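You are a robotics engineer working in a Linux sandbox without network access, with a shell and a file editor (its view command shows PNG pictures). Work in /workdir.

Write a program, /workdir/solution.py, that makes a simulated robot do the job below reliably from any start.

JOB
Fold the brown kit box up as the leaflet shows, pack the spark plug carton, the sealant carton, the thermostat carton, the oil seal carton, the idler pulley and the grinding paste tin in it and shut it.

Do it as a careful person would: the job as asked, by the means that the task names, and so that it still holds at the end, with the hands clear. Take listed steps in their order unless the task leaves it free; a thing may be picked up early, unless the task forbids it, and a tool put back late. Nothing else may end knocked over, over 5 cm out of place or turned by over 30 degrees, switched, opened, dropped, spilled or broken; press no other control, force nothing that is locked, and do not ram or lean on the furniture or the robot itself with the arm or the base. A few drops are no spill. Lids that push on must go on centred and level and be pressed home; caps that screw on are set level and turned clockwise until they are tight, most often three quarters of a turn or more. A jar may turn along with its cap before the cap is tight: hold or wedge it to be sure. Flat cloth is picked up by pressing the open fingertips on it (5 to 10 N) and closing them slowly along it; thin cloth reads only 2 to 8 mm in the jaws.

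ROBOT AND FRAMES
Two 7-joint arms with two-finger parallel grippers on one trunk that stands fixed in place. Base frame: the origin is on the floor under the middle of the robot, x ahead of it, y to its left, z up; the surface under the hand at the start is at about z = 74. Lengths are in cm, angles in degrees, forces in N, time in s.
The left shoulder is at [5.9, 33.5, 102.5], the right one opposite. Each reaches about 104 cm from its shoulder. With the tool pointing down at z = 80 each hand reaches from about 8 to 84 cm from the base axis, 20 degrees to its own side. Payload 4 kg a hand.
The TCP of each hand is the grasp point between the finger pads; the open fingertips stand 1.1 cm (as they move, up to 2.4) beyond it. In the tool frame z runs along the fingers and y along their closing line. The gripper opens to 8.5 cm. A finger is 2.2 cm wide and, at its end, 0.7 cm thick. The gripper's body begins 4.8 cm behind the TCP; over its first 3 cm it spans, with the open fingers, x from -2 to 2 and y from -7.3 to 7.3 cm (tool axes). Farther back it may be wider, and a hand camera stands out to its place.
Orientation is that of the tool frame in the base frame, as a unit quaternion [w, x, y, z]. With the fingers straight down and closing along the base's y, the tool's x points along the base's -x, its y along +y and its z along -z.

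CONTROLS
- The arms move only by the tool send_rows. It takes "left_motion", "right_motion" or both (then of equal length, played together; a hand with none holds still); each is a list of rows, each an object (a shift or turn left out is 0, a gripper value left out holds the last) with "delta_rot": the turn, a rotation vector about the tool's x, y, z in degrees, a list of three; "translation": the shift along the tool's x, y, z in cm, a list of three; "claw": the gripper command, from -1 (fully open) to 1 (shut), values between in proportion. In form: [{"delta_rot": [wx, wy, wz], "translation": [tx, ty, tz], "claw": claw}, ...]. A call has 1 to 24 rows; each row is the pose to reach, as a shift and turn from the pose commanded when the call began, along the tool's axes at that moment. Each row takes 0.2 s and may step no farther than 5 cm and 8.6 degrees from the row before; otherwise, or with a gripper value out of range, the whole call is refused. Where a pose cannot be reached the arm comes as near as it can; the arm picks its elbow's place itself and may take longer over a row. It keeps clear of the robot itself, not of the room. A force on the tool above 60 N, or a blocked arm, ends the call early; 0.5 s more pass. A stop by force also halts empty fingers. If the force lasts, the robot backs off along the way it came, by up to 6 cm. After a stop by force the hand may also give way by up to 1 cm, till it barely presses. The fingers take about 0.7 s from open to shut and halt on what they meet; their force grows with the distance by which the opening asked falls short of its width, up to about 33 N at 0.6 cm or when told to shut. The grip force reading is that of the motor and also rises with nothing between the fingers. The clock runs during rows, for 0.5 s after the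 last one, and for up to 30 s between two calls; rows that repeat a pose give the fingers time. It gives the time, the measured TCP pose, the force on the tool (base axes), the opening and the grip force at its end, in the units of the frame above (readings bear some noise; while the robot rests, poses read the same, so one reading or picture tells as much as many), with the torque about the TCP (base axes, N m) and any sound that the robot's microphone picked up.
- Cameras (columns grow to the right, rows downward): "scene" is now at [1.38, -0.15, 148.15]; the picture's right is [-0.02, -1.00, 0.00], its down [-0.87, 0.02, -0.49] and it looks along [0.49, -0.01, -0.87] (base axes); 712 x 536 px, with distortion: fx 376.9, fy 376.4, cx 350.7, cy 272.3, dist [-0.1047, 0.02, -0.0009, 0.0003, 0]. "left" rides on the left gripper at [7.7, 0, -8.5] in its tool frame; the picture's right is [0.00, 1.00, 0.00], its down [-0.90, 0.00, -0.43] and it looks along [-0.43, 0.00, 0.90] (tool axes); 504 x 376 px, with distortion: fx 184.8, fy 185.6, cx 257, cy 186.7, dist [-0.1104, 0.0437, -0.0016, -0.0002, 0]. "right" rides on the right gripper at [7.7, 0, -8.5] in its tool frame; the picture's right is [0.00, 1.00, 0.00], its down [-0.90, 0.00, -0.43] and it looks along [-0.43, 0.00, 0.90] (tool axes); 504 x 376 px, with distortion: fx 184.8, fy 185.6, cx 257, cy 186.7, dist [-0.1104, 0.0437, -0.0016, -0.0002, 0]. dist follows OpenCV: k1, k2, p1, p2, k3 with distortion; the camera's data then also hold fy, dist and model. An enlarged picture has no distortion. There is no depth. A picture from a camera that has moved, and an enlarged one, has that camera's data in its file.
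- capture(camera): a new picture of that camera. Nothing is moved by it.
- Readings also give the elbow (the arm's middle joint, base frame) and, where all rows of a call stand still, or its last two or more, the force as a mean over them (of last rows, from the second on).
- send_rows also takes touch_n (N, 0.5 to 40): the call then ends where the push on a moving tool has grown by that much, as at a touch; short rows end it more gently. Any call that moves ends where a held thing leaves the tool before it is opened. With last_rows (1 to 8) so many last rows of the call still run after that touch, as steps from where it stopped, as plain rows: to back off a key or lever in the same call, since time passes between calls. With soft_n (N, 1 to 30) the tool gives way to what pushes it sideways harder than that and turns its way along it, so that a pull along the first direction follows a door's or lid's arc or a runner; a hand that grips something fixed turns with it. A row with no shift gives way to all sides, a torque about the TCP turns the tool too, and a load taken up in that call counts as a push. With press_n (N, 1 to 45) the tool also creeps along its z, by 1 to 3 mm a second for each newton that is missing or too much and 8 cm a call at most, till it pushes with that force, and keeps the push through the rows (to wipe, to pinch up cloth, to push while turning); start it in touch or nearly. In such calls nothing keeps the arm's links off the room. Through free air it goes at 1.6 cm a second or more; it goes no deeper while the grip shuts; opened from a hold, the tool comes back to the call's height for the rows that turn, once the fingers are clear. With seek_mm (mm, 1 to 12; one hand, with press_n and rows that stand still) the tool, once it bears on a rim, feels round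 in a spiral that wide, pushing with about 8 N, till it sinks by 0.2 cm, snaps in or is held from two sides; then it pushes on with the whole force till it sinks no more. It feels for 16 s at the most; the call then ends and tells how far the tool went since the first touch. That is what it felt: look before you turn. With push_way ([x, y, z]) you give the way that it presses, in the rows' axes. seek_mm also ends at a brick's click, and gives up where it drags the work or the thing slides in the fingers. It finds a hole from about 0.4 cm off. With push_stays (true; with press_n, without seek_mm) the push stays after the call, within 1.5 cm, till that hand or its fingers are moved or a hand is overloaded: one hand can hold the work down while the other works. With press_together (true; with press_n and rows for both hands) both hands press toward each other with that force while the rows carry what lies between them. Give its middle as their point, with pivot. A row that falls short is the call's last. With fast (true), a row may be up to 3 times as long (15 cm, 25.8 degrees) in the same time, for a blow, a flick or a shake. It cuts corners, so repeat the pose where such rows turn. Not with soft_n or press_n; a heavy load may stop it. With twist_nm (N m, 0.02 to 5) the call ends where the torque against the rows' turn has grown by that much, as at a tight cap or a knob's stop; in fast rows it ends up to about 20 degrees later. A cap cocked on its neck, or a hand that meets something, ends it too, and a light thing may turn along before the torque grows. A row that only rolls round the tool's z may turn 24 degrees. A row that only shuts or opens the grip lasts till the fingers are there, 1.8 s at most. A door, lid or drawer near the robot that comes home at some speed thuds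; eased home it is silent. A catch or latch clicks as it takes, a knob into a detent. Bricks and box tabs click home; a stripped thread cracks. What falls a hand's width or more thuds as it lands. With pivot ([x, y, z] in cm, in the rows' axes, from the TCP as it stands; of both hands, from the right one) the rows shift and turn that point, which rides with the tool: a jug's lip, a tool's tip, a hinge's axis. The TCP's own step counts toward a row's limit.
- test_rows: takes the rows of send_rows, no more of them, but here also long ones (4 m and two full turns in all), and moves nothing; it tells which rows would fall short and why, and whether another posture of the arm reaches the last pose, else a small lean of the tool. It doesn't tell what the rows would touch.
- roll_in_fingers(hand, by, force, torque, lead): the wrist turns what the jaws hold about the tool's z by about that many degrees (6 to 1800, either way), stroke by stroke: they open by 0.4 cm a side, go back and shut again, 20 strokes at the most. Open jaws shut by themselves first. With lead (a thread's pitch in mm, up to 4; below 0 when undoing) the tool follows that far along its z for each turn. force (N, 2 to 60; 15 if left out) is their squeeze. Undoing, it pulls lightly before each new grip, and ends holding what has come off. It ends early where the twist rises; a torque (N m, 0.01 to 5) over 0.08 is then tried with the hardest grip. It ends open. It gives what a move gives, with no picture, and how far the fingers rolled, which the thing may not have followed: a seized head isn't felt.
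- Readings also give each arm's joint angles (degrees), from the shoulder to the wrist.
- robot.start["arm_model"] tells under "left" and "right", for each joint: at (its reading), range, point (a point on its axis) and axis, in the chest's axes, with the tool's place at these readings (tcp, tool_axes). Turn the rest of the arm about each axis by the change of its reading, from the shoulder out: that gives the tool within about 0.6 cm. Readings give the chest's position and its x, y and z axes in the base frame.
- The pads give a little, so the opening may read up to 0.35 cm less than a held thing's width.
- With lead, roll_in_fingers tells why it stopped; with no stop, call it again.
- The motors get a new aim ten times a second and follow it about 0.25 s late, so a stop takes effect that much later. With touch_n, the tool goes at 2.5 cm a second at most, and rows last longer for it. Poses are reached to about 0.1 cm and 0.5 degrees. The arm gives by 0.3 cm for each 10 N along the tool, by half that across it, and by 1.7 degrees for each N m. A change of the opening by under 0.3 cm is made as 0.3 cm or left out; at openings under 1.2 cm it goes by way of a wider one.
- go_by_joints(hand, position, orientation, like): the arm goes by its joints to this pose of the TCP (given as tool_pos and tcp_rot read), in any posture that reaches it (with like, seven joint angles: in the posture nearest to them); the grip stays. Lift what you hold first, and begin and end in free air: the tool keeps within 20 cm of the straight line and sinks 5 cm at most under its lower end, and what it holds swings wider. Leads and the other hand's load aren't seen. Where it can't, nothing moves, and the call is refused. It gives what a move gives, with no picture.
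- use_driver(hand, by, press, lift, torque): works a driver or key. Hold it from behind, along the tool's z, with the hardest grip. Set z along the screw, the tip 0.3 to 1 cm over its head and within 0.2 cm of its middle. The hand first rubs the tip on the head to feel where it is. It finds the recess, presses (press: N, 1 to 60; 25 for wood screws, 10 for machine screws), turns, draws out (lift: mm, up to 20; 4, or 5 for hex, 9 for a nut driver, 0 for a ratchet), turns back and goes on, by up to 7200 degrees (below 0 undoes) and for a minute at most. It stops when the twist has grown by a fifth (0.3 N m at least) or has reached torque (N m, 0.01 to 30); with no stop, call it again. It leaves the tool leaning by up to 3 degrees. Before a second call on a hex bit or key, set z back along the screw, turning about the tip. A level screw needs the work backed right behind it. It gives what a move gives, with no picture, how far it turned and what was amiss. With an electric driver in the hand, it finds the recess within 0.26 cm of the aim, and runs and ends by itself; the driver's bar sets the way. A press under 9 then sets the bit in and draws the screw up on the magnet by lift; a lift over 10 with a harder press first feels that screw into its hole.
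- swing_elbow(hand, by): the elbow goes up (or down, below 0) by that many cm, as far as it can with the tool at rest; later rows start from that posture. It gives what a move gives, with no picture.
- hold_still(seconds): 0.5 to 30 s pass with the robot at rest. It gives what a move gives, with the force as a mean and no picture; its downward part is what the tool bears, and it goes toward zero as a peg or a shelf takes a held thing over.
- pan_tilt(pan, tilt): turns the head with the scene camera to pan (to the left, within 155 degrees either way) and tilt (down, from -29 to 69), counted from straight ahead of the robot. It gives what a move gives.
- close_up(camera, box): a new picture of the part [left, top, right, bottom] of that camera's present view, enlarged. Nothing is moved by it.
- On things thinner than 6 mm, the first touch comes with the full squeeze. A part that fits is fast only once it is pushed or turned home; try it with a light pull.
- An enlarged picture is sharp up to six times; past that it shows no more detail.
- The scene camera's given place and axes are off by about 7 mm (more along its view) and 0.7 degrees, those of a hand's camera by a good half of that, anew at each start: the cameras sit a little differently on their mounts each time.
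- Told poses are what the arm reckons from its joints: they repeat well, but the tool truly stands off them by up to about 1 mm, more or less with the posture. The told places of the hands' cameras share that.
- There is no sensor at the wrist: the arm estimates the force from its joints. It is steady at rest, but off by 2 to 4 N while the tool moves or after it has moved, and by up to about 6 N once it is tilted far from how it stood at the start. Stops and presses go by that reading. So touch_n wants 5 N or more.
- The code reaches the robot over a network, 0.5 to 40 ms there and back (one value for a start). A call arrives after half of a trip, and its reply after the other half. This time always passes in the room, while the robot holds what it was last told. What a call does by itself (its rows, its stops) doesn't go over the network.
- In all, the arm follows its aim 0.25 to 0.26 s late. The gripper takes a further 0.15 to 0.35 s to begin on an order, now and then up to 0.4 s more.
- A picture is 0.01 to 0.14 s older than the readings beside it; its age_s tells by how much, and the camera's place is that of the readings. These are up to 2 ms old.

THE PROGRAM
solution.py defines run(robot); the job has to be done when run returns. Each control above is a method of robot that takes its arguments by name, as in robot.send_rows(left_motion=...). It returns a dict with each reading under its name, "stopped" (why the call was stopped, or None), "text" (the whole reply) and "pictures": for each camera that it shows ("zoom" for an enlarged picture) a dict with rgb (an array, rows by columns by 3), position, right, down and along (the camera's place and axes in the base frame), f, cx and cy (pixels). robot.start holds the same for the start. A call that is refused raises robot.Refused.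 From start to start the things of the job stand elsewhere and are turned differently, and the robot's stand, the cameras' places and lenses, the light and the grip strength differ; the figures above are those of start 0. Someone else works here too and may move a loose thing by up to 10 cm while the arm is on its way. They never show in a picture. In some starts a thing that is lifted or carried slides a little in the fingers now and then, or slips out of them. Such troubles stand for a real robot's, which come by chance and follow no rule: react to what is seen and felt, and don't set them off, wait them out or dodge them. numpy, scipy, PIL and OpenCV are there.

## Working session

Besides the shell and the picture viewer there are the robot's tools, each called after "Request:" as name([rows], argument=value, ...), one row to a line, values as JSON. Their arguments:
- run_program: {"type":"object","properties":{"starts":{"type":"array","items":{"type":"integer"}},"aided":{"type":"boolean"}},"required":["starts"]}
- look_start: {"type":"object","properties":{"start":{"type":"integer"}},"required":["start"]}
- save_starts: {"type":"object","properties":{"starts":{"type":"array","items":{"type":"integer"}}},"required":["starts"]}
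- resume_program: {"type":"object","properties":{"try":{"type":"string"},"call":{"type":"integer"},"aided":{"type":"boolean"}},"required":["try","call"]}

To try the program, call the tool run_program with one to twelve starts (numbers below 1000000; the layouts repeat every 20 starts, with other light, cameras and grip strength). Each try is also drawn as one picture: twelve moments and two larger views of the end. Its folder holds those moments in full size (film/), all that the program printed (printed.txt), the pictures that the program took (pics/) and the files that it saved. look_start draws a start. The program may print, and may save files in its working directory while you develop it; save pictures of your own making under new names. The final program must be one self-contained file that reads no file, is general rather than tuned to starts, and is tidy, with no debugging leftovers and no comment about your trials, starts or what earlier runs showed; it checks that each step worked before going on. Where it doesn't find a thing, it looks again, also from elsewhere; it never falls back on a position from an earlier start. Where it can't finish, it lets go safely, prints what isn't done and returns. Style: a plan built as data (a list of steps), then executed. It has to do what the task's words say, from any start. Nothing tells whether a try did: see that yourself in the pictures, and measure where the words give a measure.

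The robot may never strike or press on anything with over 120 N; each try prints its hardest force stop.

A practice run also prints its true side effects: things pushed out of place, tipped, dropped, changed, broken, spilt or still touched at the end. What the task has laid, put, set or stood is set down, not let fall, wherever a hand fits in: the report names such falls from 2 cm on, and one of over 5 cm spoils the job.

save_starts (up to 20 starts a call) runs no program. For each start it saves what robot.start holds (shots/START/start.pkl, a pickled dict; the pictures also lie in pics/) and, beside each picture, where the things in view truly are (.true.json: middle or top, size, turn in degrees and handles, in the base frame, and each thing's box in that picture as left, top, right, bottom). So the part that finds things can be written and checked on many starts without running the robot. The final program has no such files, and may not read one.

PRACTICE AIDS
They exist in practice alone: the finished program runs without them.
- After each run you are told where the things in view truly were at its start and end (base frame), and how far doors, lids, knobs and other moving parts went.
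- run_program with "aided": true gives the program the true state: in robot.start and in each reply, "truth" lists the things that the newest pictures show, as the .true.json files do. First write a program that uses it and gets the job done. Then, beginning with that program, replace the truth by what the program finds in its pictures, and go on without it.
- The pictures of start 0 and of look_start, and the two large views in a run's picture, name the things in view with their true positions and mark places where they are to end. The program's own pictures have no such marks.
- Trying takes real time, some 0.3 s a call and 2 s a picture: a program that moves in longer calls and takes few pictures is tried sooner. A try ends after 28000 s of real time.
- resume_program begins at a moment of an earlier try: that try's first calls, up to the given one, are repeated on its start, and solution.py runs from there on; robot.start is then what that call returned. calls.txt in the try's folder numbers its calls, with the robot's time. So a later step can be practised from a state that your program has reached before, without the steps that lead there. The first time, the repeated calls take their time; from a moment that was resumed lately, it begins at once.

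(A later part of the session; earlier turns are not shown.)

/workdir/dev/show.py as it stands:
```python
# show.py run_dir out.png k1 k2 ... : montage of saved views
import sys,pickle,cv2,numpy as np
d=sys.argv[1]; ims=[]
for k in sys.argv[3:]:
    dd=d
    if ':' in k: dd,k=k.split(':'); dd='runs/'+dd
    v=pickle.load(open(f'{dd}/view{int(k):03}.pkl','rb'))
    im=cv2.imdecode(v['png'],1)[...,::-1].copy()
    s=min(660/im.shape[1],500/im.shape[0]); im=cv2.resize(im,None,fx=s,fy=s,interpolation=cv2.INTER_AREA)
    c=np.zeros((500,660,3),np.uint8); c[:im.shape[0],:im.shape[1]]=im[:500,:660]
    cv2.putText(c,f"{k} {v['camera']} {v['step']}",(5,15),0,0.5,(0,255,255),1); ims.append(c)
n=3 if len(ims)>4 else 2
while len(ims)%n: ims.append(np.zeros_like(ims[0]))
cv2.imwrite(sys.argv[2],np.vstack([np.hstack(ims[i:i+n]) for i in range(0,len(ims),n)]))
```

Request:
run_program(starts=[322,324,325,326,327,329], aided=true)

```text
start 322: the program ran to its end; ended at 816 s after 434 calls; force stops 0; side effects: none; picture: runs/104_start322/film.png
truly, at the start (base frame, cm): brown kit box middle [43.5, -12.9, 74.1], turned 6.0 degrees; spark plug carton middle [32.0, 33.9, 75.2], turned 43.0 degrees; brown kit box inside top [43.4, -12.7, 74.3], turned 6.0 degrees; sealant carton middle [48.7, 33.9, 75.1], turned 84.0 degrees; thermostat carton middle [48.9, -40.0, 75.4], turned -173.0 degrees; oil seal carton middle [38.5, -44.3, 74.9], turned 148.0 degrees; idler pulley middle [58.8, -38.1, 75.2], turned 46.0 degrees; grinding paste tin middle [41.6, 24.8, 75.2], turned -134.0 degrees; brown kit box wall top middle [45.0, -26.6, 74.1], turned to -0.0 degrees (shut 90.0, open 0.0); brown kit box front wall middle [44.6, -23.6, 74.1], turned to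 -0.0 degrees (shut 90.0, open 0.0); brown kit box inner wall middle [45.3, -29.5, 74.1], turned to -0.0 degrees (shut 90.0, open 0.0); brown kit box lid middle [41.2, 8.1, 74.1], turned to 0.0 degrees (shut 90.0, open 0.0); brown kit box right front ear middle [57.9, -22.1, 74.1], turned to -0.0 degrees (shut 90.0, open 0.0); brown kit box right lid wing middle [53.3, 9.8, 74.1], turned to 0.0 degrees (shut 90.0, open 0.0); brown kit box back wall middle [42.3, -2.1, 74.1], turned to -0.0 degrees (shut 90.0, open 0.0); brown kit box lid flap middle [40.1, 17.9, 74.1], turned to 0.0 degrees (shut 90.0, open 0.0)
truly, at the end (base frame, cm): brown kit box middle [43.6, -10.7, 74.1], turned 8.0 degrees; brown kit box wall top middle [44.6, -18.5, 79.5], turned to 87.5 degrees (shut 90.0, open 0.0); brown kit box front wall middle [44.7, -18.8, 76.8], turned to 89.5 degrees (shut 90.0, open 0.0); brown kit box inner wall middle [44.6, -18.1, 76.9], turned to 91.7 degrees (shut 90.0, open 0.0); brown kit box lid flap middle [44.5, -17.7, 76.8], turned to 86.0 degrees (shut 90.0, open 0.0); brown kit box left front ear middle [37.0, -19.6, 76.8], turned to 89.6 degrees (shut 90.0, open 0.0); brown kit box lid middle [43.5, -10.0, 79.2], turned to 93.8 degrees (shut 90.0, open 0.0); brown kit box right lid wing middle [53.6, -8.9, 77.2], turned to 90.9 degrees (shut 90.0, open 0.0); brown kit box right side middle [54.1, -9.3, 76.8], turned to 89.6 degrees (shut 90.0, open 0.0); brown kit box left lid wing middle [33.5, -11.7, 77.2], turned to 91.5 degrees (shut 90.0, open 0.0); brown kit box left side middle [33.0, -12.2, 76.8], turned to 89.6 degrees (shut 90.0, open 0.0); brown kit box back wall middle [42.4, -2.5, 76.8], turned to 88.0 degrees (shut 90.0, open 0.0);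 brown kit box left back ear middle [34.8, -4.0, 76.8], turned to 89.5 degrees (shut 90.0, open 0.0); leaflet middle [72.7, 4.2, 87.3], turned -86.0 degrees; short boot middle [38.7, -70.2, 74.9], turned -180.0 degrees
truly, parts that move: brown kit box wall top turns from 90 (shut) to 0 (open) degrees: -0 at the start, -1.4 to 88.9 on the way, 87.5 at the end; brown kit box front wall turns from 90 (shut) to 0 (open) degrees: -0 at the start, -0.2 to 90.5 on the way, 89.5 at the end; brown kit box inner wall turns from 90 (shut) to 0 (open) degrees: -0 at the start, -0 to 130.2 on the way, 91.7 at the end; brown kit box lid turns from 90 (shut) to 0 (open) degrees: 0 at the start, -5.7 to 93.8 on the way, 93.8 at the end; brown kit box right front ear turns from 90 (shut) to 0 (open) degrees: -0 at the start, -76.8 to 159.6 on the way, 89.6 at the end; brown kit box right lid wing turns from 90 (shut) to 0 (open) degrees: 0 at the start, 0 to 164.4 on the way, 90.9 at the end; brown kit box back wall turns from 90 (shut) to 0 (open) degrees: -0 at the start, -0.6 to 90.5 on the way, 88 at the end; brown kit box lid flap turns from 90 (shut) to 0 (open) degrees: 0 at the start, -1.6 to 119.1 on the way, 86 at the end
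pack the spark plug carton: the held thing left the tool (injected)
pack the sealant carton: the held thing left the tool (injected)
pack the idler pulley: the held thing left the tool (injected)

start 324: the program ran to its end; ended at 1136 s after 427 calls; force stops 0; side effects: kit sealant was dropped, not set down; sealant carton was let fall 10 cm into its place; picture: runs/104_start324/film.png
truly, at the start (base frame, cm): brown kit box middle [52.6, -18.4, 74.1], turned -24.0 degrees; spark plug carton middle [41.2, 30.6, 75.2], turned -8.0 degrees; brown kit box inside top [52.7, -18.2, 74.3], turned -24.0 degrees; sealant carton middle [67.9, 24.8, 75.1], turned 10.0 degrees; thermostat carton middle [37.0, -36.9, 75.4], turned 75.0 degrees; oil seal carton middle [36.8, -50.5, 74.9], turned 4.0 degrees; idler pulley middle [57.4, -42.1, 75.2], turned 60.0 degrees; grinding paste tin middle [41.6, 8.5, 75.2], turned -104.0 degrees; brown kit box left lid wing middle [50.3, 6.2, 74.1], turned to 0.0 degrees (shut 90.0, open 0.0); brown kit box left back ear middle [44.9, -3.1, 74.1], turned to 0.0 degrees (shut 90.0, open 0.0); brown kit box inner wall middle [45.7, -33.6, 74.1], turned to -0.0 degrees (shut 90.0, open 0.0); brown kit box wall top middle [46.9, -31.0, 74.1], turned to -0.0 degrees (shut 90.0, open 0.0); brown kit box lid middle [61.3, 0.8, 74.1], turned to 0.0 degrees (shut 90.0, open 0.0); brown kit box back wall middle [57.1, -8.5, 74.1], turned to -0.0 degrees (shut 90.0, open 0.0); brown kit box front wall middle [48.1, -28.2, 74.1], turned to -0.0 degrees (shut 90.0, open 0.0); brown kit box left side middle [40.5, -12.9, 74.1], turned to 0.0 degrees (shut 90.0, open 0.0)
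truly, at the end (base frame, cm): brown kit box middle [53.3, -10.4, 74.1], turned 1.0 degrees; spark plug carton middle [46.9, -7.5, 75.5], turned -89.0 degrees; brown kit box inside top [53.3, -10.2, 74.3], turned 1.0 degrees; sealant carton middle [66.8, 12.6, 77.8], turned 2.0 degrees; thermostat carton middle [37.0, -38.9, 75.4], turned 73.0 degrees; oil seal carton middle [36.8, -50.5, 74.9], turned 4.0 degrees; idler pulley middle [58.1, -42.8, 75.2], turned 60.0 degrees; grinding paste tin middle [37.0, 22.0, 75.2], turned -103.0 degrees; brown kit box lid flap middle [52.6, 19.3, 76.2], turned to 64.9 degrees (shut 90.0, open 0.0); brown kit box wall top middle [53.5, -18.3, 79.5], turned to 83.0 degrees (shut 90.0, open 0.0); brown kit box front wall middle [53.5, -18.6, 76.8], turned to 89.5 degrees (shut 90.0, open 0.0); brown kit box lid middle [52.8, 10.7, 74.2], turned to -1.1 degrees (shut 90.0, open 0.0); brown kit box inner wall middle [53.5, -17.9, 76.9], turned to 96.1 degrees (shut 90.0, open 0.0); brown kit box right lid wing middle [62.9, 11.3, 76.2], turned to 91.5 degrees (shut 90.0, open 0.0); brown kit box left front ear middle [45.7, -18.4, 76.9], turned to 89.6 degrees (shut 90.0, open 0.0); brown kit box left lid wing middle [42.0, 10.8, 76.1], turned to 72.8 degrees (shut 90.0, open 0.0)
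truly, parts that move: brown kit box left lid wing turns from 90 (shut) to 0 (open) degrees: 0 at the start, 0 to 161.3 on the way, 72.8 at the end; brown kit box left back ear turns from 90 (shut) to 0 (open) degrees: 0 at the start, -77.1 to 158.4 on the way, 86.9 at the end; brown kit box inner wall turns from 90 (shut) to 0 (open) degrees: -0 at the start, -0 to 131.2 on the way, 96.1 at the end; brown kit box wall top turns from 90 (shut) to 0 (open) degrees: -0 at the start, -0.3 to 83.3 on the way, 83 at the end; brown kit box lid turns from 90 (shut) to 0 (open) degrees: 0 at the start, -1.1 to 2.3 on the way, -1.1 at the end; brown kit box back wall turns from 90 (shut) to 0 (open) degrees: -0 at the start, -0.1 to 87.5 on the way, 0.8 at the end; brown kit box front wall turns from 90 (shut) to 0 (open) degrees: -0 at the start, -0.1 to 90.5 on the way, 89.5 at the end; brown kit box left side turns from 90 (shut) to 0 (open) degrees: 0 at the start, 0 to 160.7 on the way, 88.9 at the end
pack the spark plug carton: the held thing left the tool (injected)
pack the sealant carton: the held thing left the tool (injected)
pack the sealant carton: the sealant carton does not lie still
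pack the sealant carton: the sealant carton does not lie still
pack the sealant carton: the sealant carton does not lie still
pack the sealant carton: the sealant carton does not lie still
pack the sealant carton: the sealant carton does not lie still
Not done: pack the sealant carton

start 325: the program ran to its end; ended at 839 s after 430 calls; force stops 0; side effects: none; picture: runs/104_start325/film.png
truly, at the start (base frame, cm): brown kit box middle [50.0, -20.9, 74.1], turned -12.0 degrees; spark plug carton middle [65.2, 23.8, 75.2], turned -71.0 degrees; brown kit box inside top [50.0, -20.7, 74.3], turned -12.0 degrees; sealant carton middle [54.7, 24.1, 75.1], turned -97.0 degrees; thermostat carton middle [56.2, -52.5, 75.4], turned 129.0 degrees; oil seal carton middle [43.7, -49.4, 74.9], turned 57.0 degrees; idler pulley middle [68.8, -46.6, 75.2], turned -12.0 degrees; grinding paste tin middle [45.4, 22.4, 75.2], turned 24.0 degrees; brown kit box front wall middle [47.7, -31.5, 74.1], turned to -0.0 degrees (shut 90.0, open 0.0); brown kit box wall top middle [47.1, -34.4, 74.1], turned to -0.0 degrees (shut 90.0, open 0.0); brown kit box inner wall middle [46.4, -37.3, 74.1], turned to -0.0 degrees (shut 90.0, open 0.0); brown kit box right front ear middle [60.7, -34.2, 74.1], turned to -0.0 degrees (shut 90.0, open 0.0); brown kit box right side middle [63.0, -23.7, 74.1], turned to 0.0 degrees (shut 90.0, open 0.0); brown kit box lid flap middle [56.6, 9.4, 74.1], turned to 0.0 degrees (shut 90.0, open 0.0); brown kit box left front ear middle [34.7, -28.6, 74.1], turned to -0.0 degrees (shut 90.0, open 0.0); brown kit box lid middle [54.5, -0.3, 74.1], turned to 0.0 degrees (shut 90.0, open 0.0)
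truly, at the end (base frame, cm): brown kit box middle [55.2, -14.3, 74.1], turned 5.0 degrees; brown kit box wall top middle [55.9, -22.1, 79.5], turned to 81.4 degrees (shut 90.0, open 0.0); brown kit box front wall middle [56.0, -22.5, 76.8], turned to 89.5 degrees (shut 90.0, open 0.0); brown kit box inner wall middle [55.9, -21.8, 76.9], turned to 97.7 degrees (shut 90.0, open 0.0); brown kit box lid flap middle [55.8, -21.3, 76.7], turned to 85.7 degrees (shut 90.0, open 0.0); brown kit box left front ear middle [48.2, -22.8, 76.8], turned to 89.6 degrees (shut 90.0, open 0.0); brown kit box lid middle [55.1, -13.6, 79.2], turned to 94.1 degrees (shut 90.0, open 0.0); brown kit box left side middle [44.6, -15.3, 76.8], turned to 89.6 degrees (shut 90.0, open 0.0); brown kit box right side middle [65.8, -13.3, 76.8], turned to 89.6 degrees (shut 90.0, open 0.0); brown kit box left lid wing middle [45.0, -14.8, 77.1], turned to 90.3 degrees (shut 90.0, open 0.0); brown kit box right lid wing middle [65.3, -12.9, 77.1], turned to 90.4 degrees (shut 90.0, open 0.0); brown kit box back wall middle [54.4, -6.1, 76.8], turned to 87.7 degrees (shut 90.0, open 0.0); brown kit box left back ear middle [46.8, -7.2, 76.8], turned to 89.7 degrees (shut 90.0, open 0.0); leaflet middle [89.5, -11.5, 87.3], turned -97.0 degrees; short boot middle [48.8, -75.2, 74.9], turned -180.0 degrees
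truly, parts that move: brown kit box front wall turns from 90 (shut) to 0 (open) degrees: -0 at the start, -0.1 to 90.5 on the way, 89.5 at the end; brown kit box wall top turns from 90 (shut) to 0 (open) degrees: -0 at the start, -0 to 81.9 on the way, 81.4 at the end; brown kit box inner wall turns from 90 (shut) to 0 (open) degrees: -0 at the start, -0 to 130.7 on the way, 97.7 at the end; brown kit box right front ear turns from 90 (shut) to 0 (open) degrees: -0 at the start, -77.4 to 160.2 on the way, 89.6 at the end; brown kit box right side turns from 90 (shut) to 0 (open) degrees: 0 at the start, 0 to 160.8 on the way, 89.6 at the end; brown kit box lid flap turns from 90 (shut) to 0 (open) degrees: 0 at the start, -1.6 to 117.3 on the way, 85.7 at the end; brown kit box left front ear turns from 90 (shut) to 0 (open) degrees: -0 at the start, -78.5 to 159.8 on the way, 89.6 at the end; brown kit box lid turns from 90 (shut) to 0 (open) degrees: 0 at the start, -9.7 to 94.1 on the way, 94.1 at the end
clear the way: stopped in row 4 (left hand): the force on the tool changed by as much as was asked; the commanded pose now lies on the row's line, as far along as the tool got
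pack the spark plug carton: the held thing left the tool (injected)
pack the sealant carton: the held thing left the tool (injected)
pack the idler pulley: the held thing left the tool (injected)

start 326: the program ran to its end; ended at 621 s after 274 calls; force stops 0; side effects: kit plugs was dropped, not set down; spark plug carton was let fall 11 cm into its place; picture: runs/104_start326/film.png
truly, at the start (base frame, cm): brown kit box middle [56.6, -18.4, 74.1], turned 8.0 degrees; spark plug carton middle [78.9, 15.0, 75.2], turned 132.0 degrees; brown kit box inside top [56.6, -18.2, 74.3], turned 8.0 degrees; sealant carton middle [68.6, 20.7, 75.1], turned 109.0 degrees; thermostat carton middle [55.4, -50.5, 75.4], turned -131.0 degrees; oil seal carton middle [53.6, -59.8, 74.9], turned 144.0 degrees; idler pulley middle [82.5, -51.2, 75.2], turned -98.0 degrees; grinding paste tin middle [49.2, 21.5, 75.2], turned 164.0 degrees; brown kit box lid flap middle [52.5, 12.3, 74.1], turned to 0.0 degrees (shut 90.0, open 0.0); brown kit box lid middle [53.8, 2.6, 74.1], turned to 0.0 degrees (shut 90.0, open 0.0); brown kit box right lid wing middle [65.9, 4.5, 74.1], turned to 0.0 degrees (shut 90.0, open 0.0); brown kit box left lid wing middle [41.6, 1.3, 74.1], turned to 0.0 degrees (shut 90.0, open 0.0); brown kit box back wall middle [55.2, -7.6, 74.1], turned to -0.0 degrees (shut 90.0, open 0.0); brown kit box left front ear middle [44.8, -30.8, 74.1], turned to -0.0 degrees (shut 90.0, open 0.0); brown kit box right back ear middle [68.4, -5.9, 74.1], turned to 0.0 degrees (shut 90.0, open 0.0); brown kit box inner wall middle [58.8, -35.0, 74.1], turned to -0.0 degrees (shut 90.0, open 0.0)
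truly, at the end (base frame, cm): brown kit box middle [64.2, -12.6, 74.1], turned 11.0 degrees; spark plug carton middle [73.0, 8.9, 75.2], turned 101.0 degrees; brown kit box inside top [64.2, -12.4, 74.3], turned 11.0 degrees; sealant carton middle [68.9, 21.4, 75.1], turned 114.0 degrees; thermostat carton middle [55.4, -50.5, 75.4], turned -131.0 degrees; oil seal carton middle [53.6, -59.8, 74.9], turned 144.0 degrees; idler pulley middle [82.5, -51.2, 75.2], turned -98.0 degrees; grinding paste tin middle [47.0, 25.0, 75.2], turned 164.0 degrees; brown kit box lid flap middle [58.8, 15.9, 79.8], turned to 64.4 degrees (shut 90.0, open 0.0); brown kit box left lid wing middle [50.3, 6.0, 78.5], turned to 90.3 degrees (shut 90.0, open 0.0); brown kit box lid middle [60.3, 7.9, 76.5], turned to -1.9 degrees (shut 90.0, open 0.0); brown kit box wall top middle [65.7, -20.3, 79.5], turned to 82.0 degrees (shut 90.0, open 0.0); brown kit box front wall middle [65.8, -20.6, 76.8], turned to 89.5 degrees (shut 90.0, open 0.0); brown kit box inner wall middle [65.6, -19.9, 76.9], turned to 97.2 degrees (shut 90.0, open 0.0); brown kit box right lid wing middle [70.3, 9.8, 78.5], turned to 90.9 degrees (shut 90.0, open 0.0); brown kit box back wall middle [62.2, -2.0, 74.7], turned to 11.3 degrees (shut 90.0, open 0.0)
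truly, parts that move: brown kit box lid flap turns from 90 (shut) to 0 (open) degrees: 0 at the start, -1.7 to 116 on the way, 64.4 at the end; brown kit box lid turns from 90 (shut) to 0 (open) degrees: 0 at the start, -2 to 2.3 on the way, -1.9 at the end; brown kit box right lid wing turns from 90 (shut) to 0 (open) degrees: 0 at the start, 0 to 160.7 on the way, 90.9 at the end; brown kit box left lid wing turns from 90 (shut) to 0 (open) degrees: 0 at the start, 0 to 160.4 on the way, 90.3 at the end; brown kit box back wall turns from 90 (shut) to 0 (open) degrees: -0 at the start, -0.1 to 87.7 on the way, 11.3 at the end; brown kit box left front ear turns from 90 (shut) to 0 (open) degrees: -0 at the start, -78.3 to 159 on the way, 89.6 at the end; brown kit box right back ear turns from 90 (shut) to 0 (open) degrees: 0 at the start, -74 to 158.1 on the way, 86.8 at the end; brown kit box inner wall turns from 90 (shut) to 0 (open) degrees: -0 at the start, -0 to 128.5 on the way, 97.2 at the end
pack the spark plug carton: the held thing left the tool (injected)
pack the spark plug carton: the fingers hold 5.0 cm, which is not the spark plug carton
pack the spark plug carton: the fingers hold 0.3 cm, which is not the spark plug carton
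pack the spark plug carton: the fingers hold 4.9 cm, which is not the spark plug carton
pack the spark plug carton: the fingers hold 0.0 cm, which is not the spark plug carton
pack the spark plug carton: the fingers hold 5.0 cm, which is not the spark plug carton
Not done: pack the spark plug carton

start 327: the program ran to its end; ended at 806 s after 406 calls; force stops 0; side effects: none; picture: runs/104_start327/film.png
truly, at the start (base frame, cm): brown kit box middle [55.9, 3.7, 74.1], turned 34.0 degrees; spark plug carton middle [60.8, 42.0, 75.2], turned -91.0 degrees; brown kit box inside top [55.8, 3.9, 74.3], turned 34.0 degrees; sealant carton middle [46.9, 43.9, 75.1], turned 68.0 degrees; thermostat carton middle [50.4, -29.0, 75.4], turned 66.0 degrees; oil seal carton middle [77.6, -24.1, 74.9], turned -83.0 degrees; idler pulley middle [71.6, -32.0, 75.2], turned 51.0 degrees; grinding paste tin middle [61.8, 32.9, 75.2], turned 26.0 degrees; brown kit box left front ear middle [51.0, -12.6, 74.1], turned to -0.0 degrees (shut 90.0, open 0.0); brown kit box front wall middle [62.1, -5.2, 74.1], turned to -0.0 degrees (shut 90.0, open 0.0); brown kit box left side middle [45.0, -3.8, 74.1], turned to 0.0 degrees (shut 90.0, open 0.0); brown kit box wall top middle [63.7, -7.7, 74.1], turned to -0.0 degrees (shut 90.0, open 0.0); brown kit box inner wall middle [65.4, -10.1, 74.1], turned to -0.0 degrees (shut 90.0, open 0.0); brown kit box lid flap middle [38.4, 29.3, 74.1], turned to 0.0 degrees (shut 90.0, open 0.0); brown kit box right lid wing middle [53.9, 28.4, 74.1], turned to 0.0 degrees (shut 90.0, open 0.0); brown kit box lid middle [44.0, 21.2, 74.1], turned to -0.0 degrees (shut 90.0, open 0.0)
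truly, at the end (base frame, cm): brown kit box middle [53.5, -2.4, 74.1], turned 9.0 degrees; brown kit box wall top middle [54.8, -10.1, 79.4], turned to 91.8 degrees (shut 90.0, open 0.0); brown kit box front wall middle [54.8, -10.5, 76.8], turned to 89.5 degrees (shut 90.0, open 0.0); brown kit box inner wall middle [54.7, -9.8, 76.8], turned to 87.4 degrees (shut 90.0, open 0.0); brown kit box lid flap middle [54.6, -9.4, 76.8], turned to 87.1 degrees (shut 90.0, open 0.0); brown kit box left front ear middle [47.1, -11.4, 76.8], turned to 89.6 degrees (shut 90.0, open 0.0); brown kit box lid middle [53.4, -1.8, 79.2], turned to 92.8 degrees (shut 90.0, open 0.0); brown kit box left lid wing middle [43.4, -3.7, 77.2], turned to 90.0 degrees (shut 90.0, open 0.0); brown kit box left side middle [42.9, -4.1, 76.8], turned to 89.5 degrees (shut 90.0, open 0.0); brown kit box right lid wing middle [63.4, -0.4, 77.2], turned to 91.5 degrees (shut 90.0, open 0.0); brown kit box right side middle [64.0, -0.7, 76.8], turned to 89.5 degrees (shut 90.0, open 0.0); brown kit box back wall middle [52.1, 5.7, 76.8], turned to 88.7 degrees (shut 90.0, open 0.0); brown kit box left back ear middle [44.6, 4.1, 76.8], turned to 89.5 degrees (shut 90.0, open 0.0); short boot middle [53.8, -60.2, 74.9], turned -180.0 degrees; leaflet middle [86.1, 3.9, 87.3], turned -83.0 degrees; short boot middle [41.8, -63.7, 74.9], turned 0.0 degrees
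truly, parts that move: brown kit box left front ear turns from 90 (shut) to 0 (open) degrees: -0 at the start, -76.7 to 158.5 on the way, 89.6 at the end; brown kit box front wall turns from 90 (shut) to 0 (open) degrees: -0 at the start, -0.1 to 90.5 on the way, 89.5 at the end; brown kit box left side turns from 90 (shut) to 0 (open) degrees: 0 at the start, 0 to 160.5 on the way, 89.5 at the end; brown kit box wall top turns from 90 (shut) to 0 (open) degrees: -0 at the start, -0.6 to 93.1 on the way, 91.8 at the end; brown kit box inner wall turns from 90 (shut) to 0 (open) degrees: -0 at the start, -0 to 137.3 on the way, 87.4 at the end; brown kit box lid flap turns from 90 (shut) to 0 (open) degrees: 0 at the start, -2.2 to 116.6 on the way, 87.1 at the end; brown kit box right lid wing turns from 90 (shut) to 0 (open) degrees: 0 at the start, 0 to 162.1 on the way, 91.5 at the end; brown kit box lid turns from 90 (shut) to 0 (open) degrees: -0 at the start, -1.8 to 92.8 on the way, 92.8 at the end
pack the spark plug carton: the held thing left the tool (injected)
pack the sealant carton: the held thing left the tool (injected)
pack the idler pulley: the held thing left the tool (injected)

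start 329: the program ran to its end; ended at 828 s after 395 calls; force stops 0; side effects: none; picture: runs/104_start329/film.png
truly, at the start (base frame, cm): brown kit box middle [58.5, -17.3, 74.1], turned 14.0 degrees; spark plug carton middle [50.8, 20.8, 75.2], turned -2.0 degrees; brown kit box inside top [58.4, -17.1, 74.3], turned 14.0 degrees; sealant carton middle [71.3, 21.0, 75.1], turned 82.0 degrees; thermostat carton middle [37.0, -42.3, 75.4], turned -9.0 degrees; oil seal carton middle [46.6, -50.3, 74.9], turned 143.0 degrees; idler pulley middle [62.1, -45.8, 75.2], turned -51.0 degrees; grinding paste tin middle [50.0, 31.2, 75.2], turned 3.0 degrees; brown kit box left front ear middle [48.2, -31.0, 74.1], turned to -0.0 degrees (shut 90.0, open 0.0); brown kit box lid flap middle [50.8, 12.8, 74.1], turned to 0.0 degrees (shut 90.0, open 0.0); brown kit box lid middle [53.2, 3.2, 74.1], turned to 0.0 degrees (shut 90.0, open 0.0); brown kit box left side middle [45.6, -20.6, 74.1], turned to 0.0 degrees (shut 90.0, open 0.0); brown kit box right lid wing middle [65.0, 6.6, 74.1], turned to 0.0 degrees (shut 90.0, open 0.0); brown kit box wall top middle [61.9, -30.6, 74.1], turned to -0.0 degrees (shut 90.0, open 0.0); brown kit box inner wall middle [62.6, -33.5, 74.1], turned to -0.0 degrees (shut 90.0, open 0.0); brown kit box front wall middle [61.2, -27.7, 74.1], turned to -0.0 degrees (shut 90.0, open 0.0)
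truly, at the end (base frame, cm): brown kit box middle [54.7, -10.7, 74.1], turned -1.0 degrees; spark plug carton middle [48.5, -7.8, 75.5], turned -91.0 degrees; brown kit box inside top [54.7, -10.6, 74.3], turned -1.0 degrees; sealant carton middle [58.4, -5.0, 75.7], turned 179.0 degrees; thermostat carton middle [37.0, -42.3, 75.4], turned -9.0 degrees; oil seal carton middle [46.6, -50.3, 74.9], turned 143.0 degrees; idler pulley middle [62.1, -45.8, 75.2], turned -51.0 degrees; grinding paste tin middle [50.0, 31.2, 75.2], turned 3.0 degrees; brown kit box lid flap middle [55.4, 18.8, 77.6], turned to 64.3 degrees (shut 90.0, open 0.0); brown kit box wall top middle [54.6, -18.6, 79.5], turned to 83.3 degrees (shut 90.0, open 0.0); brown kit box lid middle [55.2, 10.3, 75.1], turned to -1.8 degrees (shut 90.0, open 0.0); brown kit box front wall middle [54.6, -18.9, 76.8], turned to 89.5 degrees (shut 90.0, open 0.0); brown kit box inner wall middle [54.6, -18.2, 76.9], turned to 95.8 degrees (shut 90.0, open 0.0); brown kit box left lid wing middle [45.1, 10.8, 77.1], turned to 92.5 degrees (shut 90.0, open 0.0); brown kit box right lid wing middle [65.4, 10.3, 77.2], turned to 91.3 degrees (shut 90.0, open 0.0); brown kit box left front ear middle [46.8, -18.4, 76.9], turned to 89.6 degrees (shut 90.0, open 0.0)
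truly, parts that move: brown kit box left front ear turns from 90 (shut) to 0 (open) degrees: -0 at the start, -77 to 159.6 on the way, 89.6 at the end; brown kit box lid flap turns from 90 (shut) to 0 (open) degrees: 0 at the start, -1.8 to 116.8 on the way, 64.3 at the end; brown kit box lid turns from 90 (shut) to 0 (open) degrees: 0 at the start, -1.8 to 2.5 on the way, -1.8 at the end; brown kit box left side turns from 90 (shut) to 0 (open) degrees: 0 at the start, 0 to 160.6 on the way, 88.9 at the end; brown kit box right lid wing turns from 90 (shut) to 0 (open) degrees: 0 at the start, 0 to 161.4 on the way, 91.3 at the end; brown kit box wall top turns from 90 (shut) to 0 (open) degrees: -0 at the start, -0 to 83.6 on the way, 83.3 at the end; brown kit box inner wall turns from 90 (shut) to 0 (open) degrees: -0 at the start, -0 to 126.1 on the way, 95.8 at the end; brown kit box front wall turns from 90 (shut) to 0 (open) degrees: -0 at the start, -0.1 to 90.5 on the way, 89.5 at the end
pack the spark plug carton: the held thing left the tool (injected)
pack the spark plug carton: the fingers hold 0.0 cm, which is not the spark plug carton
pack the sealant carton: the held thing left the tool (injected)
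pack the sealant carton: the sealant carton does not stay in its place
pack the sealant carton: the sealant carton does not stay in its place
pack the sealant carton: the sealant carton does not stay in its place
pack the sealant carton: the sealant carton does not stay in its place
pack the sealant carton: the sealant carton does not stay in its place
Not done: pack the sealant carton
```

```bash
cd /workdir; for s in 324 326 329; do echo == $s; python3 dev/cond.py runs/104_start$s "" | sed -n '/#19/,$p' | cut -c1-330 | head -32; done
```

```text
== 324
#0 err [-0.15 -0.07 -0.69] jm (2, 'r7') F 2.45 #1 #2...... #3 #4.... #5 #6...... #7.. #8 #9 #10 #11 #12 #13 #14 #15 #16 #17 #18 #19.
    INJECT spark plug carton [-6.85 20.85 13.06]
!! pack the spark plug carton: the held thing left the tool (injected) [56 spa 0.64 44.3,9.9] [57 spa 0.64 44.3,10.1]
    211 470s |l tip[-7.  20.   2.7] F[-2.  1.  2.] w0.00 stopped in row 8 (left hand): the force on the tool changed by as much as was asked; the c [58 spa 0.64 46.3,9.9] [59 spa 0.64 46.3,10.1]
    grip [180.    0.    0.    0.    1.    1.2]... <look64 0.93 mv[1.47, -0.64, -0.38] e[-0.11, -0.1, -0.17]>.. #20.
    INJECT sealant carton [ 8.54 21.7  13.06]
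!! pack the sealant carton: the held thing left the tool (injected) [71 sea 0.60 66.6,11.6 e[-0.2, -1.0, 8.0] z3.8 tilt29] [72 sea 0.70 66.7,12.6 z3.8 tilt29] [73 sea NO 0.50 66.7,12.6 z3.8 tilt29] [73 sea NO 0.50 66.7,12.6 z3.8 tilt29] [74 sea NO 0.42 66.7,12.6 z3.8 tilt29] [75 sea NO 0.35 66.7,12.6 z3.8 tilt29] [76 sea NO 0.29
!! pack the sealant carton: the sealant carton does not lie still [87 sea NO 0.47 66.7,12.4 z3.8 tilt29] [87 sea NO 0.43 66.7,12.4 z3.8 tilt29] [88 sea NO 0.42 66.7,12.4 z3.8 tilt29] [89 sea NO 0.35 66.7,12.4 z3.8 tilt29] [90 sea NO 0.30 66.7,12.4 z3.8 tilt29] [91 sea NO 0.35 66.7,12.4 z3.8 tilt29] [92 sea 0.70 65.2,9.7 e[-1.6, 
!! pack the sealant carton: the sealant carton does not lie still [101 sea NO 0.48 66.6,12.3 z3.8 tilt29] [101 sea NO 0.43 66.6,12.3 z3.8 tilt29] [102 sea NO 0.42 66.6,12.3 z3.8 tilt29] [103 sea NO 0.35 66.6,12.3 z3.8 tilt29] [104 sea NO 0.29 66.6,12.3 z3.8 tilt29] [105 sea NO 0.37 66.6,12.3 z3.8 tilt29] [106 sea 0.70 65.1,9.7 e
!! pack the sealant carton: the sealant carton does not lie still [115 sea NO 0.47 66.6,12.3 z3.8 tilt29] [115 sea NO 0.43 66.6,12.3 z3.8 tilt29] [116 sea NO 0.42 66.6,12.3 z3.8 tilt29] [117 sea NO 0.35 66.6,12.3 z3.8 tilt29] [118 sea NO 0.29 66.6,12.3 z3.8 tilt29] [119 sea NO 0.34 66.6,12.3 z3.8 tilt29] [120 sea 0.68 65.,9.7 e[
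!! pack the sealant carton: the sealant carton does not lie still [129 sea NO 0.48 66.6,12.3 e[-0.2, -0.3, 3.0] z3.8 tilt29] [129 sea NO 0.43 66.6,12.3 e[-0.2, -0.3, 3.0] z3.8 tilt29] [130 sea NO 0.43 66.6,12.3 e[-0.2, -0.3, 3.0] z3.8 tilt29] [131 sea NO 0.35 66.6,12.3 e[-0.2, -0.3, 3.0] z3.8 tilt29] [132 sea NO 0.29 66.6,12.3 e
!! pack the sealant carton: the sealant carton does not lie still
!! Not done: pack the sealant carton
== 326
#0 err [ 0.12  0.05 -0.24] jm (1, 'r7') F 4.34 #1 #2 [8 spa 0.65 79.2,14.9]... [8 idl 0.44 82.5,-51.2]. #3 #4.. #5 #6 [15 spa 0.65 79.2,14.9]... [15 idl 0.45 82.5,-51.2]. #7 #8 #9 #10 #11 #12 #13 #14 #15 #16 #17 #18 #19.
    INJECT spark plug carton [10.69 22.5  14.11]
!! pack the spark plug carton: the held thing left the tool (injected).. [54 spa 0.76 66.8,9.3 e[-1.1, -0.2, -1.0]] [55 spa 0.76 67.,9.5 e[-0.9, -0.0, -1.0]] [56 spa 0.69 66.9,9.4 e[-1.0, -0.1, 0.0]] <look57 0.85 mv[-0.01, -0.29, 7.72] e[0.01, -0.05, 0.55]>
!! pack the spark plug carton: the fingers hold 5.0 cm, which is not the spark plug carton.. [60 spa 0.72 67.4,7.9 e[-1.2, -0.4, -1.0]].
    grip [0.  0.  0.  0.  4.8 3.6]
!! pack the spark plug carton: the fingers hold 0.3 cm, which is not the spark plug carton.. [65 spa 0.66 70.9,8.8] <look68 0.73 mv[6.43, -0.39, 6.79] e[0.14, -0.03, 0.28]>
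!! pack the spark plug carton: the fingers hold 4.9 cm, which is not the spark plug carton....
    grip [  0.  -18.    0.    0.    4.8   1.2]
!! pack the spark plug carton: the fingers hold 0.0 cm, which is not the spark plug carton.. [76 spa 0.60 73.,8.9] <look77 0.76 mv[-0.14, 0.08, -1.12] e[0.1, -0.06, 0.67]>
!! pack the spark plug carton: the fingers hold 5.0 cm, which is not the spark plug carton
!! Not done: pack the spark plug carton
== 329
#0 err [ 0.01  0.04 -0.12] #1 #2.... [8 idl 0.66 62.1,-45.8]. #3 #4.. #5 #6.... [15 idl 0.66 62.1,-45.8]. #7 #8 #9 #10 #11 #12 #13 #14 #15 #16 #17 #18 #19.
    INJECT spark plug carton [-9.68 21.05 13.03]
!! pack the spark plug carton: the held thing left the tool (injected)..
    187 430s |l tip[-5.9 20.4  2.6] F[-2.  2.  1.] w0.00 stopped in row 8 (left hand): the force on the tool changed by as much as was asked; the c..
    grip [180.    0.    0.    0.    1.    3.6]
    197 450s |l tip[-4.1 20.6  4. ] F[-2.  3.  3.] w8.27 stopped in row 4 (left hand): the force on the tool changed by as much as was asked; the c
!! pack the spark plug carton: the fingers hold 0.0 cm, which is not the spark plug carton... <look62 0.50 mv[1.03, 0.36, 4.47] e[0.88, -0.06, 5.84]> <look63 0.96 mv[-0.84, -0.12, -5.96] e[0.04, -0.09, -0.12]>.. #20.
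    INJECT sealant carton [10.57 22.13 13.03]
!! pack the sealant carton: the held thing left the tool (injected) [69 sea 0.67 71.3,12.4 e[0.5, -0.0, -1.0] z1.4 tilt90] [70 sea 0.70 71.1,12.5 z1.4 tilt90] [71 sea 0.59 71.,12.2 z1.4 tilt90] <look72 0.74 mv[0.0, -0.01, -0.09] e[0.04, -0.09, -0.23]> <look73 0.70 mv[0.0, 0.02, 0.26] e[0.04, -0.07, 0.04]> [74 sea 0.68 3.1,3.7 e[
!! pack the sealant carton: the sealant carton does not stay in its place <look79 0.71 mv[-0.01, 0.0, 0.02] e[0.04, -0.07, 0.08]> [80 sea 0.71 4.,6.3 e[0.5, 0.5, 0.0] z1.7 tilt90] <look81 0.71 mv[-0.0, 0.0, -0.0] e[0.03, -0.07, 0.08]> [82 sea 0.70 2.8,6.2 e[-0.1, 0.4, 0.0] z1.7 tilt90] <look83 0.71 mv[-0.0, 0.0, 0.0] e[0.03, -0.
!! pack the sealant carton: the sealant carton does not stay in its place <look85 0.71 mv[0.01, -0.0, 0.0] e[0.04, -0.08, 0.09]> [86 sea 0.69 2.7,6.2 e[-0.2, 0.4, 0.0] z1.7 tilt90] <look87 0.70 mv[-0.01, 0.0, -0.02] e[0.03, -0.07, 0.07]> [88 sea 0.71 4.1,6.2 e[0.5, 0.5, 0.0] z1.7 tilt90] <look89 0.71 mv[-0.0, 0.0, 0.09] e[0.03, 
!! pack the sealant carton: the sealant carton does not stay in its place <look91 0.71 mv[0.0, -0.01, -0.08] e[0.03, -0.07, 0.08]> [92 sea 0.71 4.,6.3 e[0.5, 0.5, 0.0] z1.7 tilt90] <look93 0.70 mv[0.01, 0.0, 0.04] e[0.04, -0.07, 0.11]> [94 sea 0.70 2.7,6.2 e[-0.2, 0.4, 0.0] z1.7 tilt90] <look95 0.71 mv[-0.01, 0.0, -0.03] e[0.04,
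!! pack the sealant carton: the sealant carton does not stay in its place <look97 0.70 mv[0.0, -0.0, 0.07] e[0.04, -0.07, 0.16]> [98 sea 0.69 2.7,6.3 e[-0.2, 0.5, -1.0] z1.7 tilt90] <look99 0.70 mv[-0.01, 0.0, -0.02] e[0.03, -0.06, 0.14]> [100 sea 0.71 4.1,6.2 e[0.5, 0.4, 0.0] z1.7 tilt90] <look101 0.71 mv[-0.0, 0.0, 0.02] e[0.0
!! pack the sealant carton: the sealant carton does not stay in its place
!! Not done: pack the sealant carton
```

```bash
cd /workdir; sed -n '/#19/,$p' runs/104_start326/log.txt | grep -v "held " | cut -c1-170 | head -24; python3 dev/show.py runs/104_start326 /tmp/a.png 52 53 55 56 61 66
```

```text
#19 pack the spark plug carton call 170 t=390
    part 50 spark p True score 0.82 at [79. 15.] err [0.1 0.1 0. ] z1.2 tilt 0
    look 51 agree 0.95 moved [ 0.   -0.    0.03] err [ 0.12 -0.05 -0.29]
    INJECT spark plug carton [10.69 22.5  14.11]
    part 52 spark p True score 0.74 at [66.7 11.5] err [-0.  0.  0.] z1.2 tilt 0
    part 53 spark p True score 0.76 at [66.7 11.6] err [0.  0.1 0. ] z1.2 tilt 0
    part 54 spark p True score 0.76 at [66.8  9.3] err [-1.1 -0.2 -1. ] z1.2 tilt 0
    part 55 spark p True score 0.76 at [67.   9.5] err [-0.9 -0.  -1. ] z1.2 tilt 0
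    part 56 spark p True score 0.69 at [66.9  9.4] err [-1.  -0.1  0. ] z1.2 tilt 0
    look 57 agree 0.85 moved [-0.01 -0.29  7.72] err [ 0.01 -0.05  0.55]
!! pack the spark plug carton: the fingers hold 5.0 cm, which is not the spark plug carton
    part 58 spark p True score 0.71 at [66.9  9.4] err [-0. -0.  0.] z1.2 tilt 0
    part 59 spark p True score 0.81 at [66.9  9.5] err [0.  0.1 0. ] z1.2 tilt 0
    part 60 spark p True score 0.72 at [67.4  7.9] err [-1.2 -0.4 -1. ] z1.2 tilt 0
    part 61 spark p True score 0.84 at [68.7  8.4] err [0.1 0.1 0. ] z1.2 tilt 0
    grip [0.  0.  0.  0.  4.8 3.6]
!! pack the spark plug carton: the fingers hold 0.3 cm, which is not the spark plug carton
    part 63 spark p True score 0.75 at [71.   8.8] err [ 0.1 -0.   0. ] z1.2 tilt 0
    part 64 spark p True score 0.78 at [71.1  9. ] err [ 0.2  0.2 -1. ] z1.2 tilt 0
    part 65 spark p True score 0.66 at [70.9  8.8] err [ 0. -0. -1.] z1.2 tilt 0
    look 68 agree 0.73 moved [ 6.43 -0.39  6.79] err [ 0.14 -0.03  0.28]
!! pack the spark plug carton: the fingers hold 4.9 cm, which is not the spark plug carton
    part 69 spark p True score 0.69 at [71.2  8.9] err [ 0.   0.1 -1. ] z1.2 tilt 0
    part 70 spark p True score 0.77 at [71.5  9. ] err [ 0.3  0.2 -1. ] z1.2 tilt 0
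```

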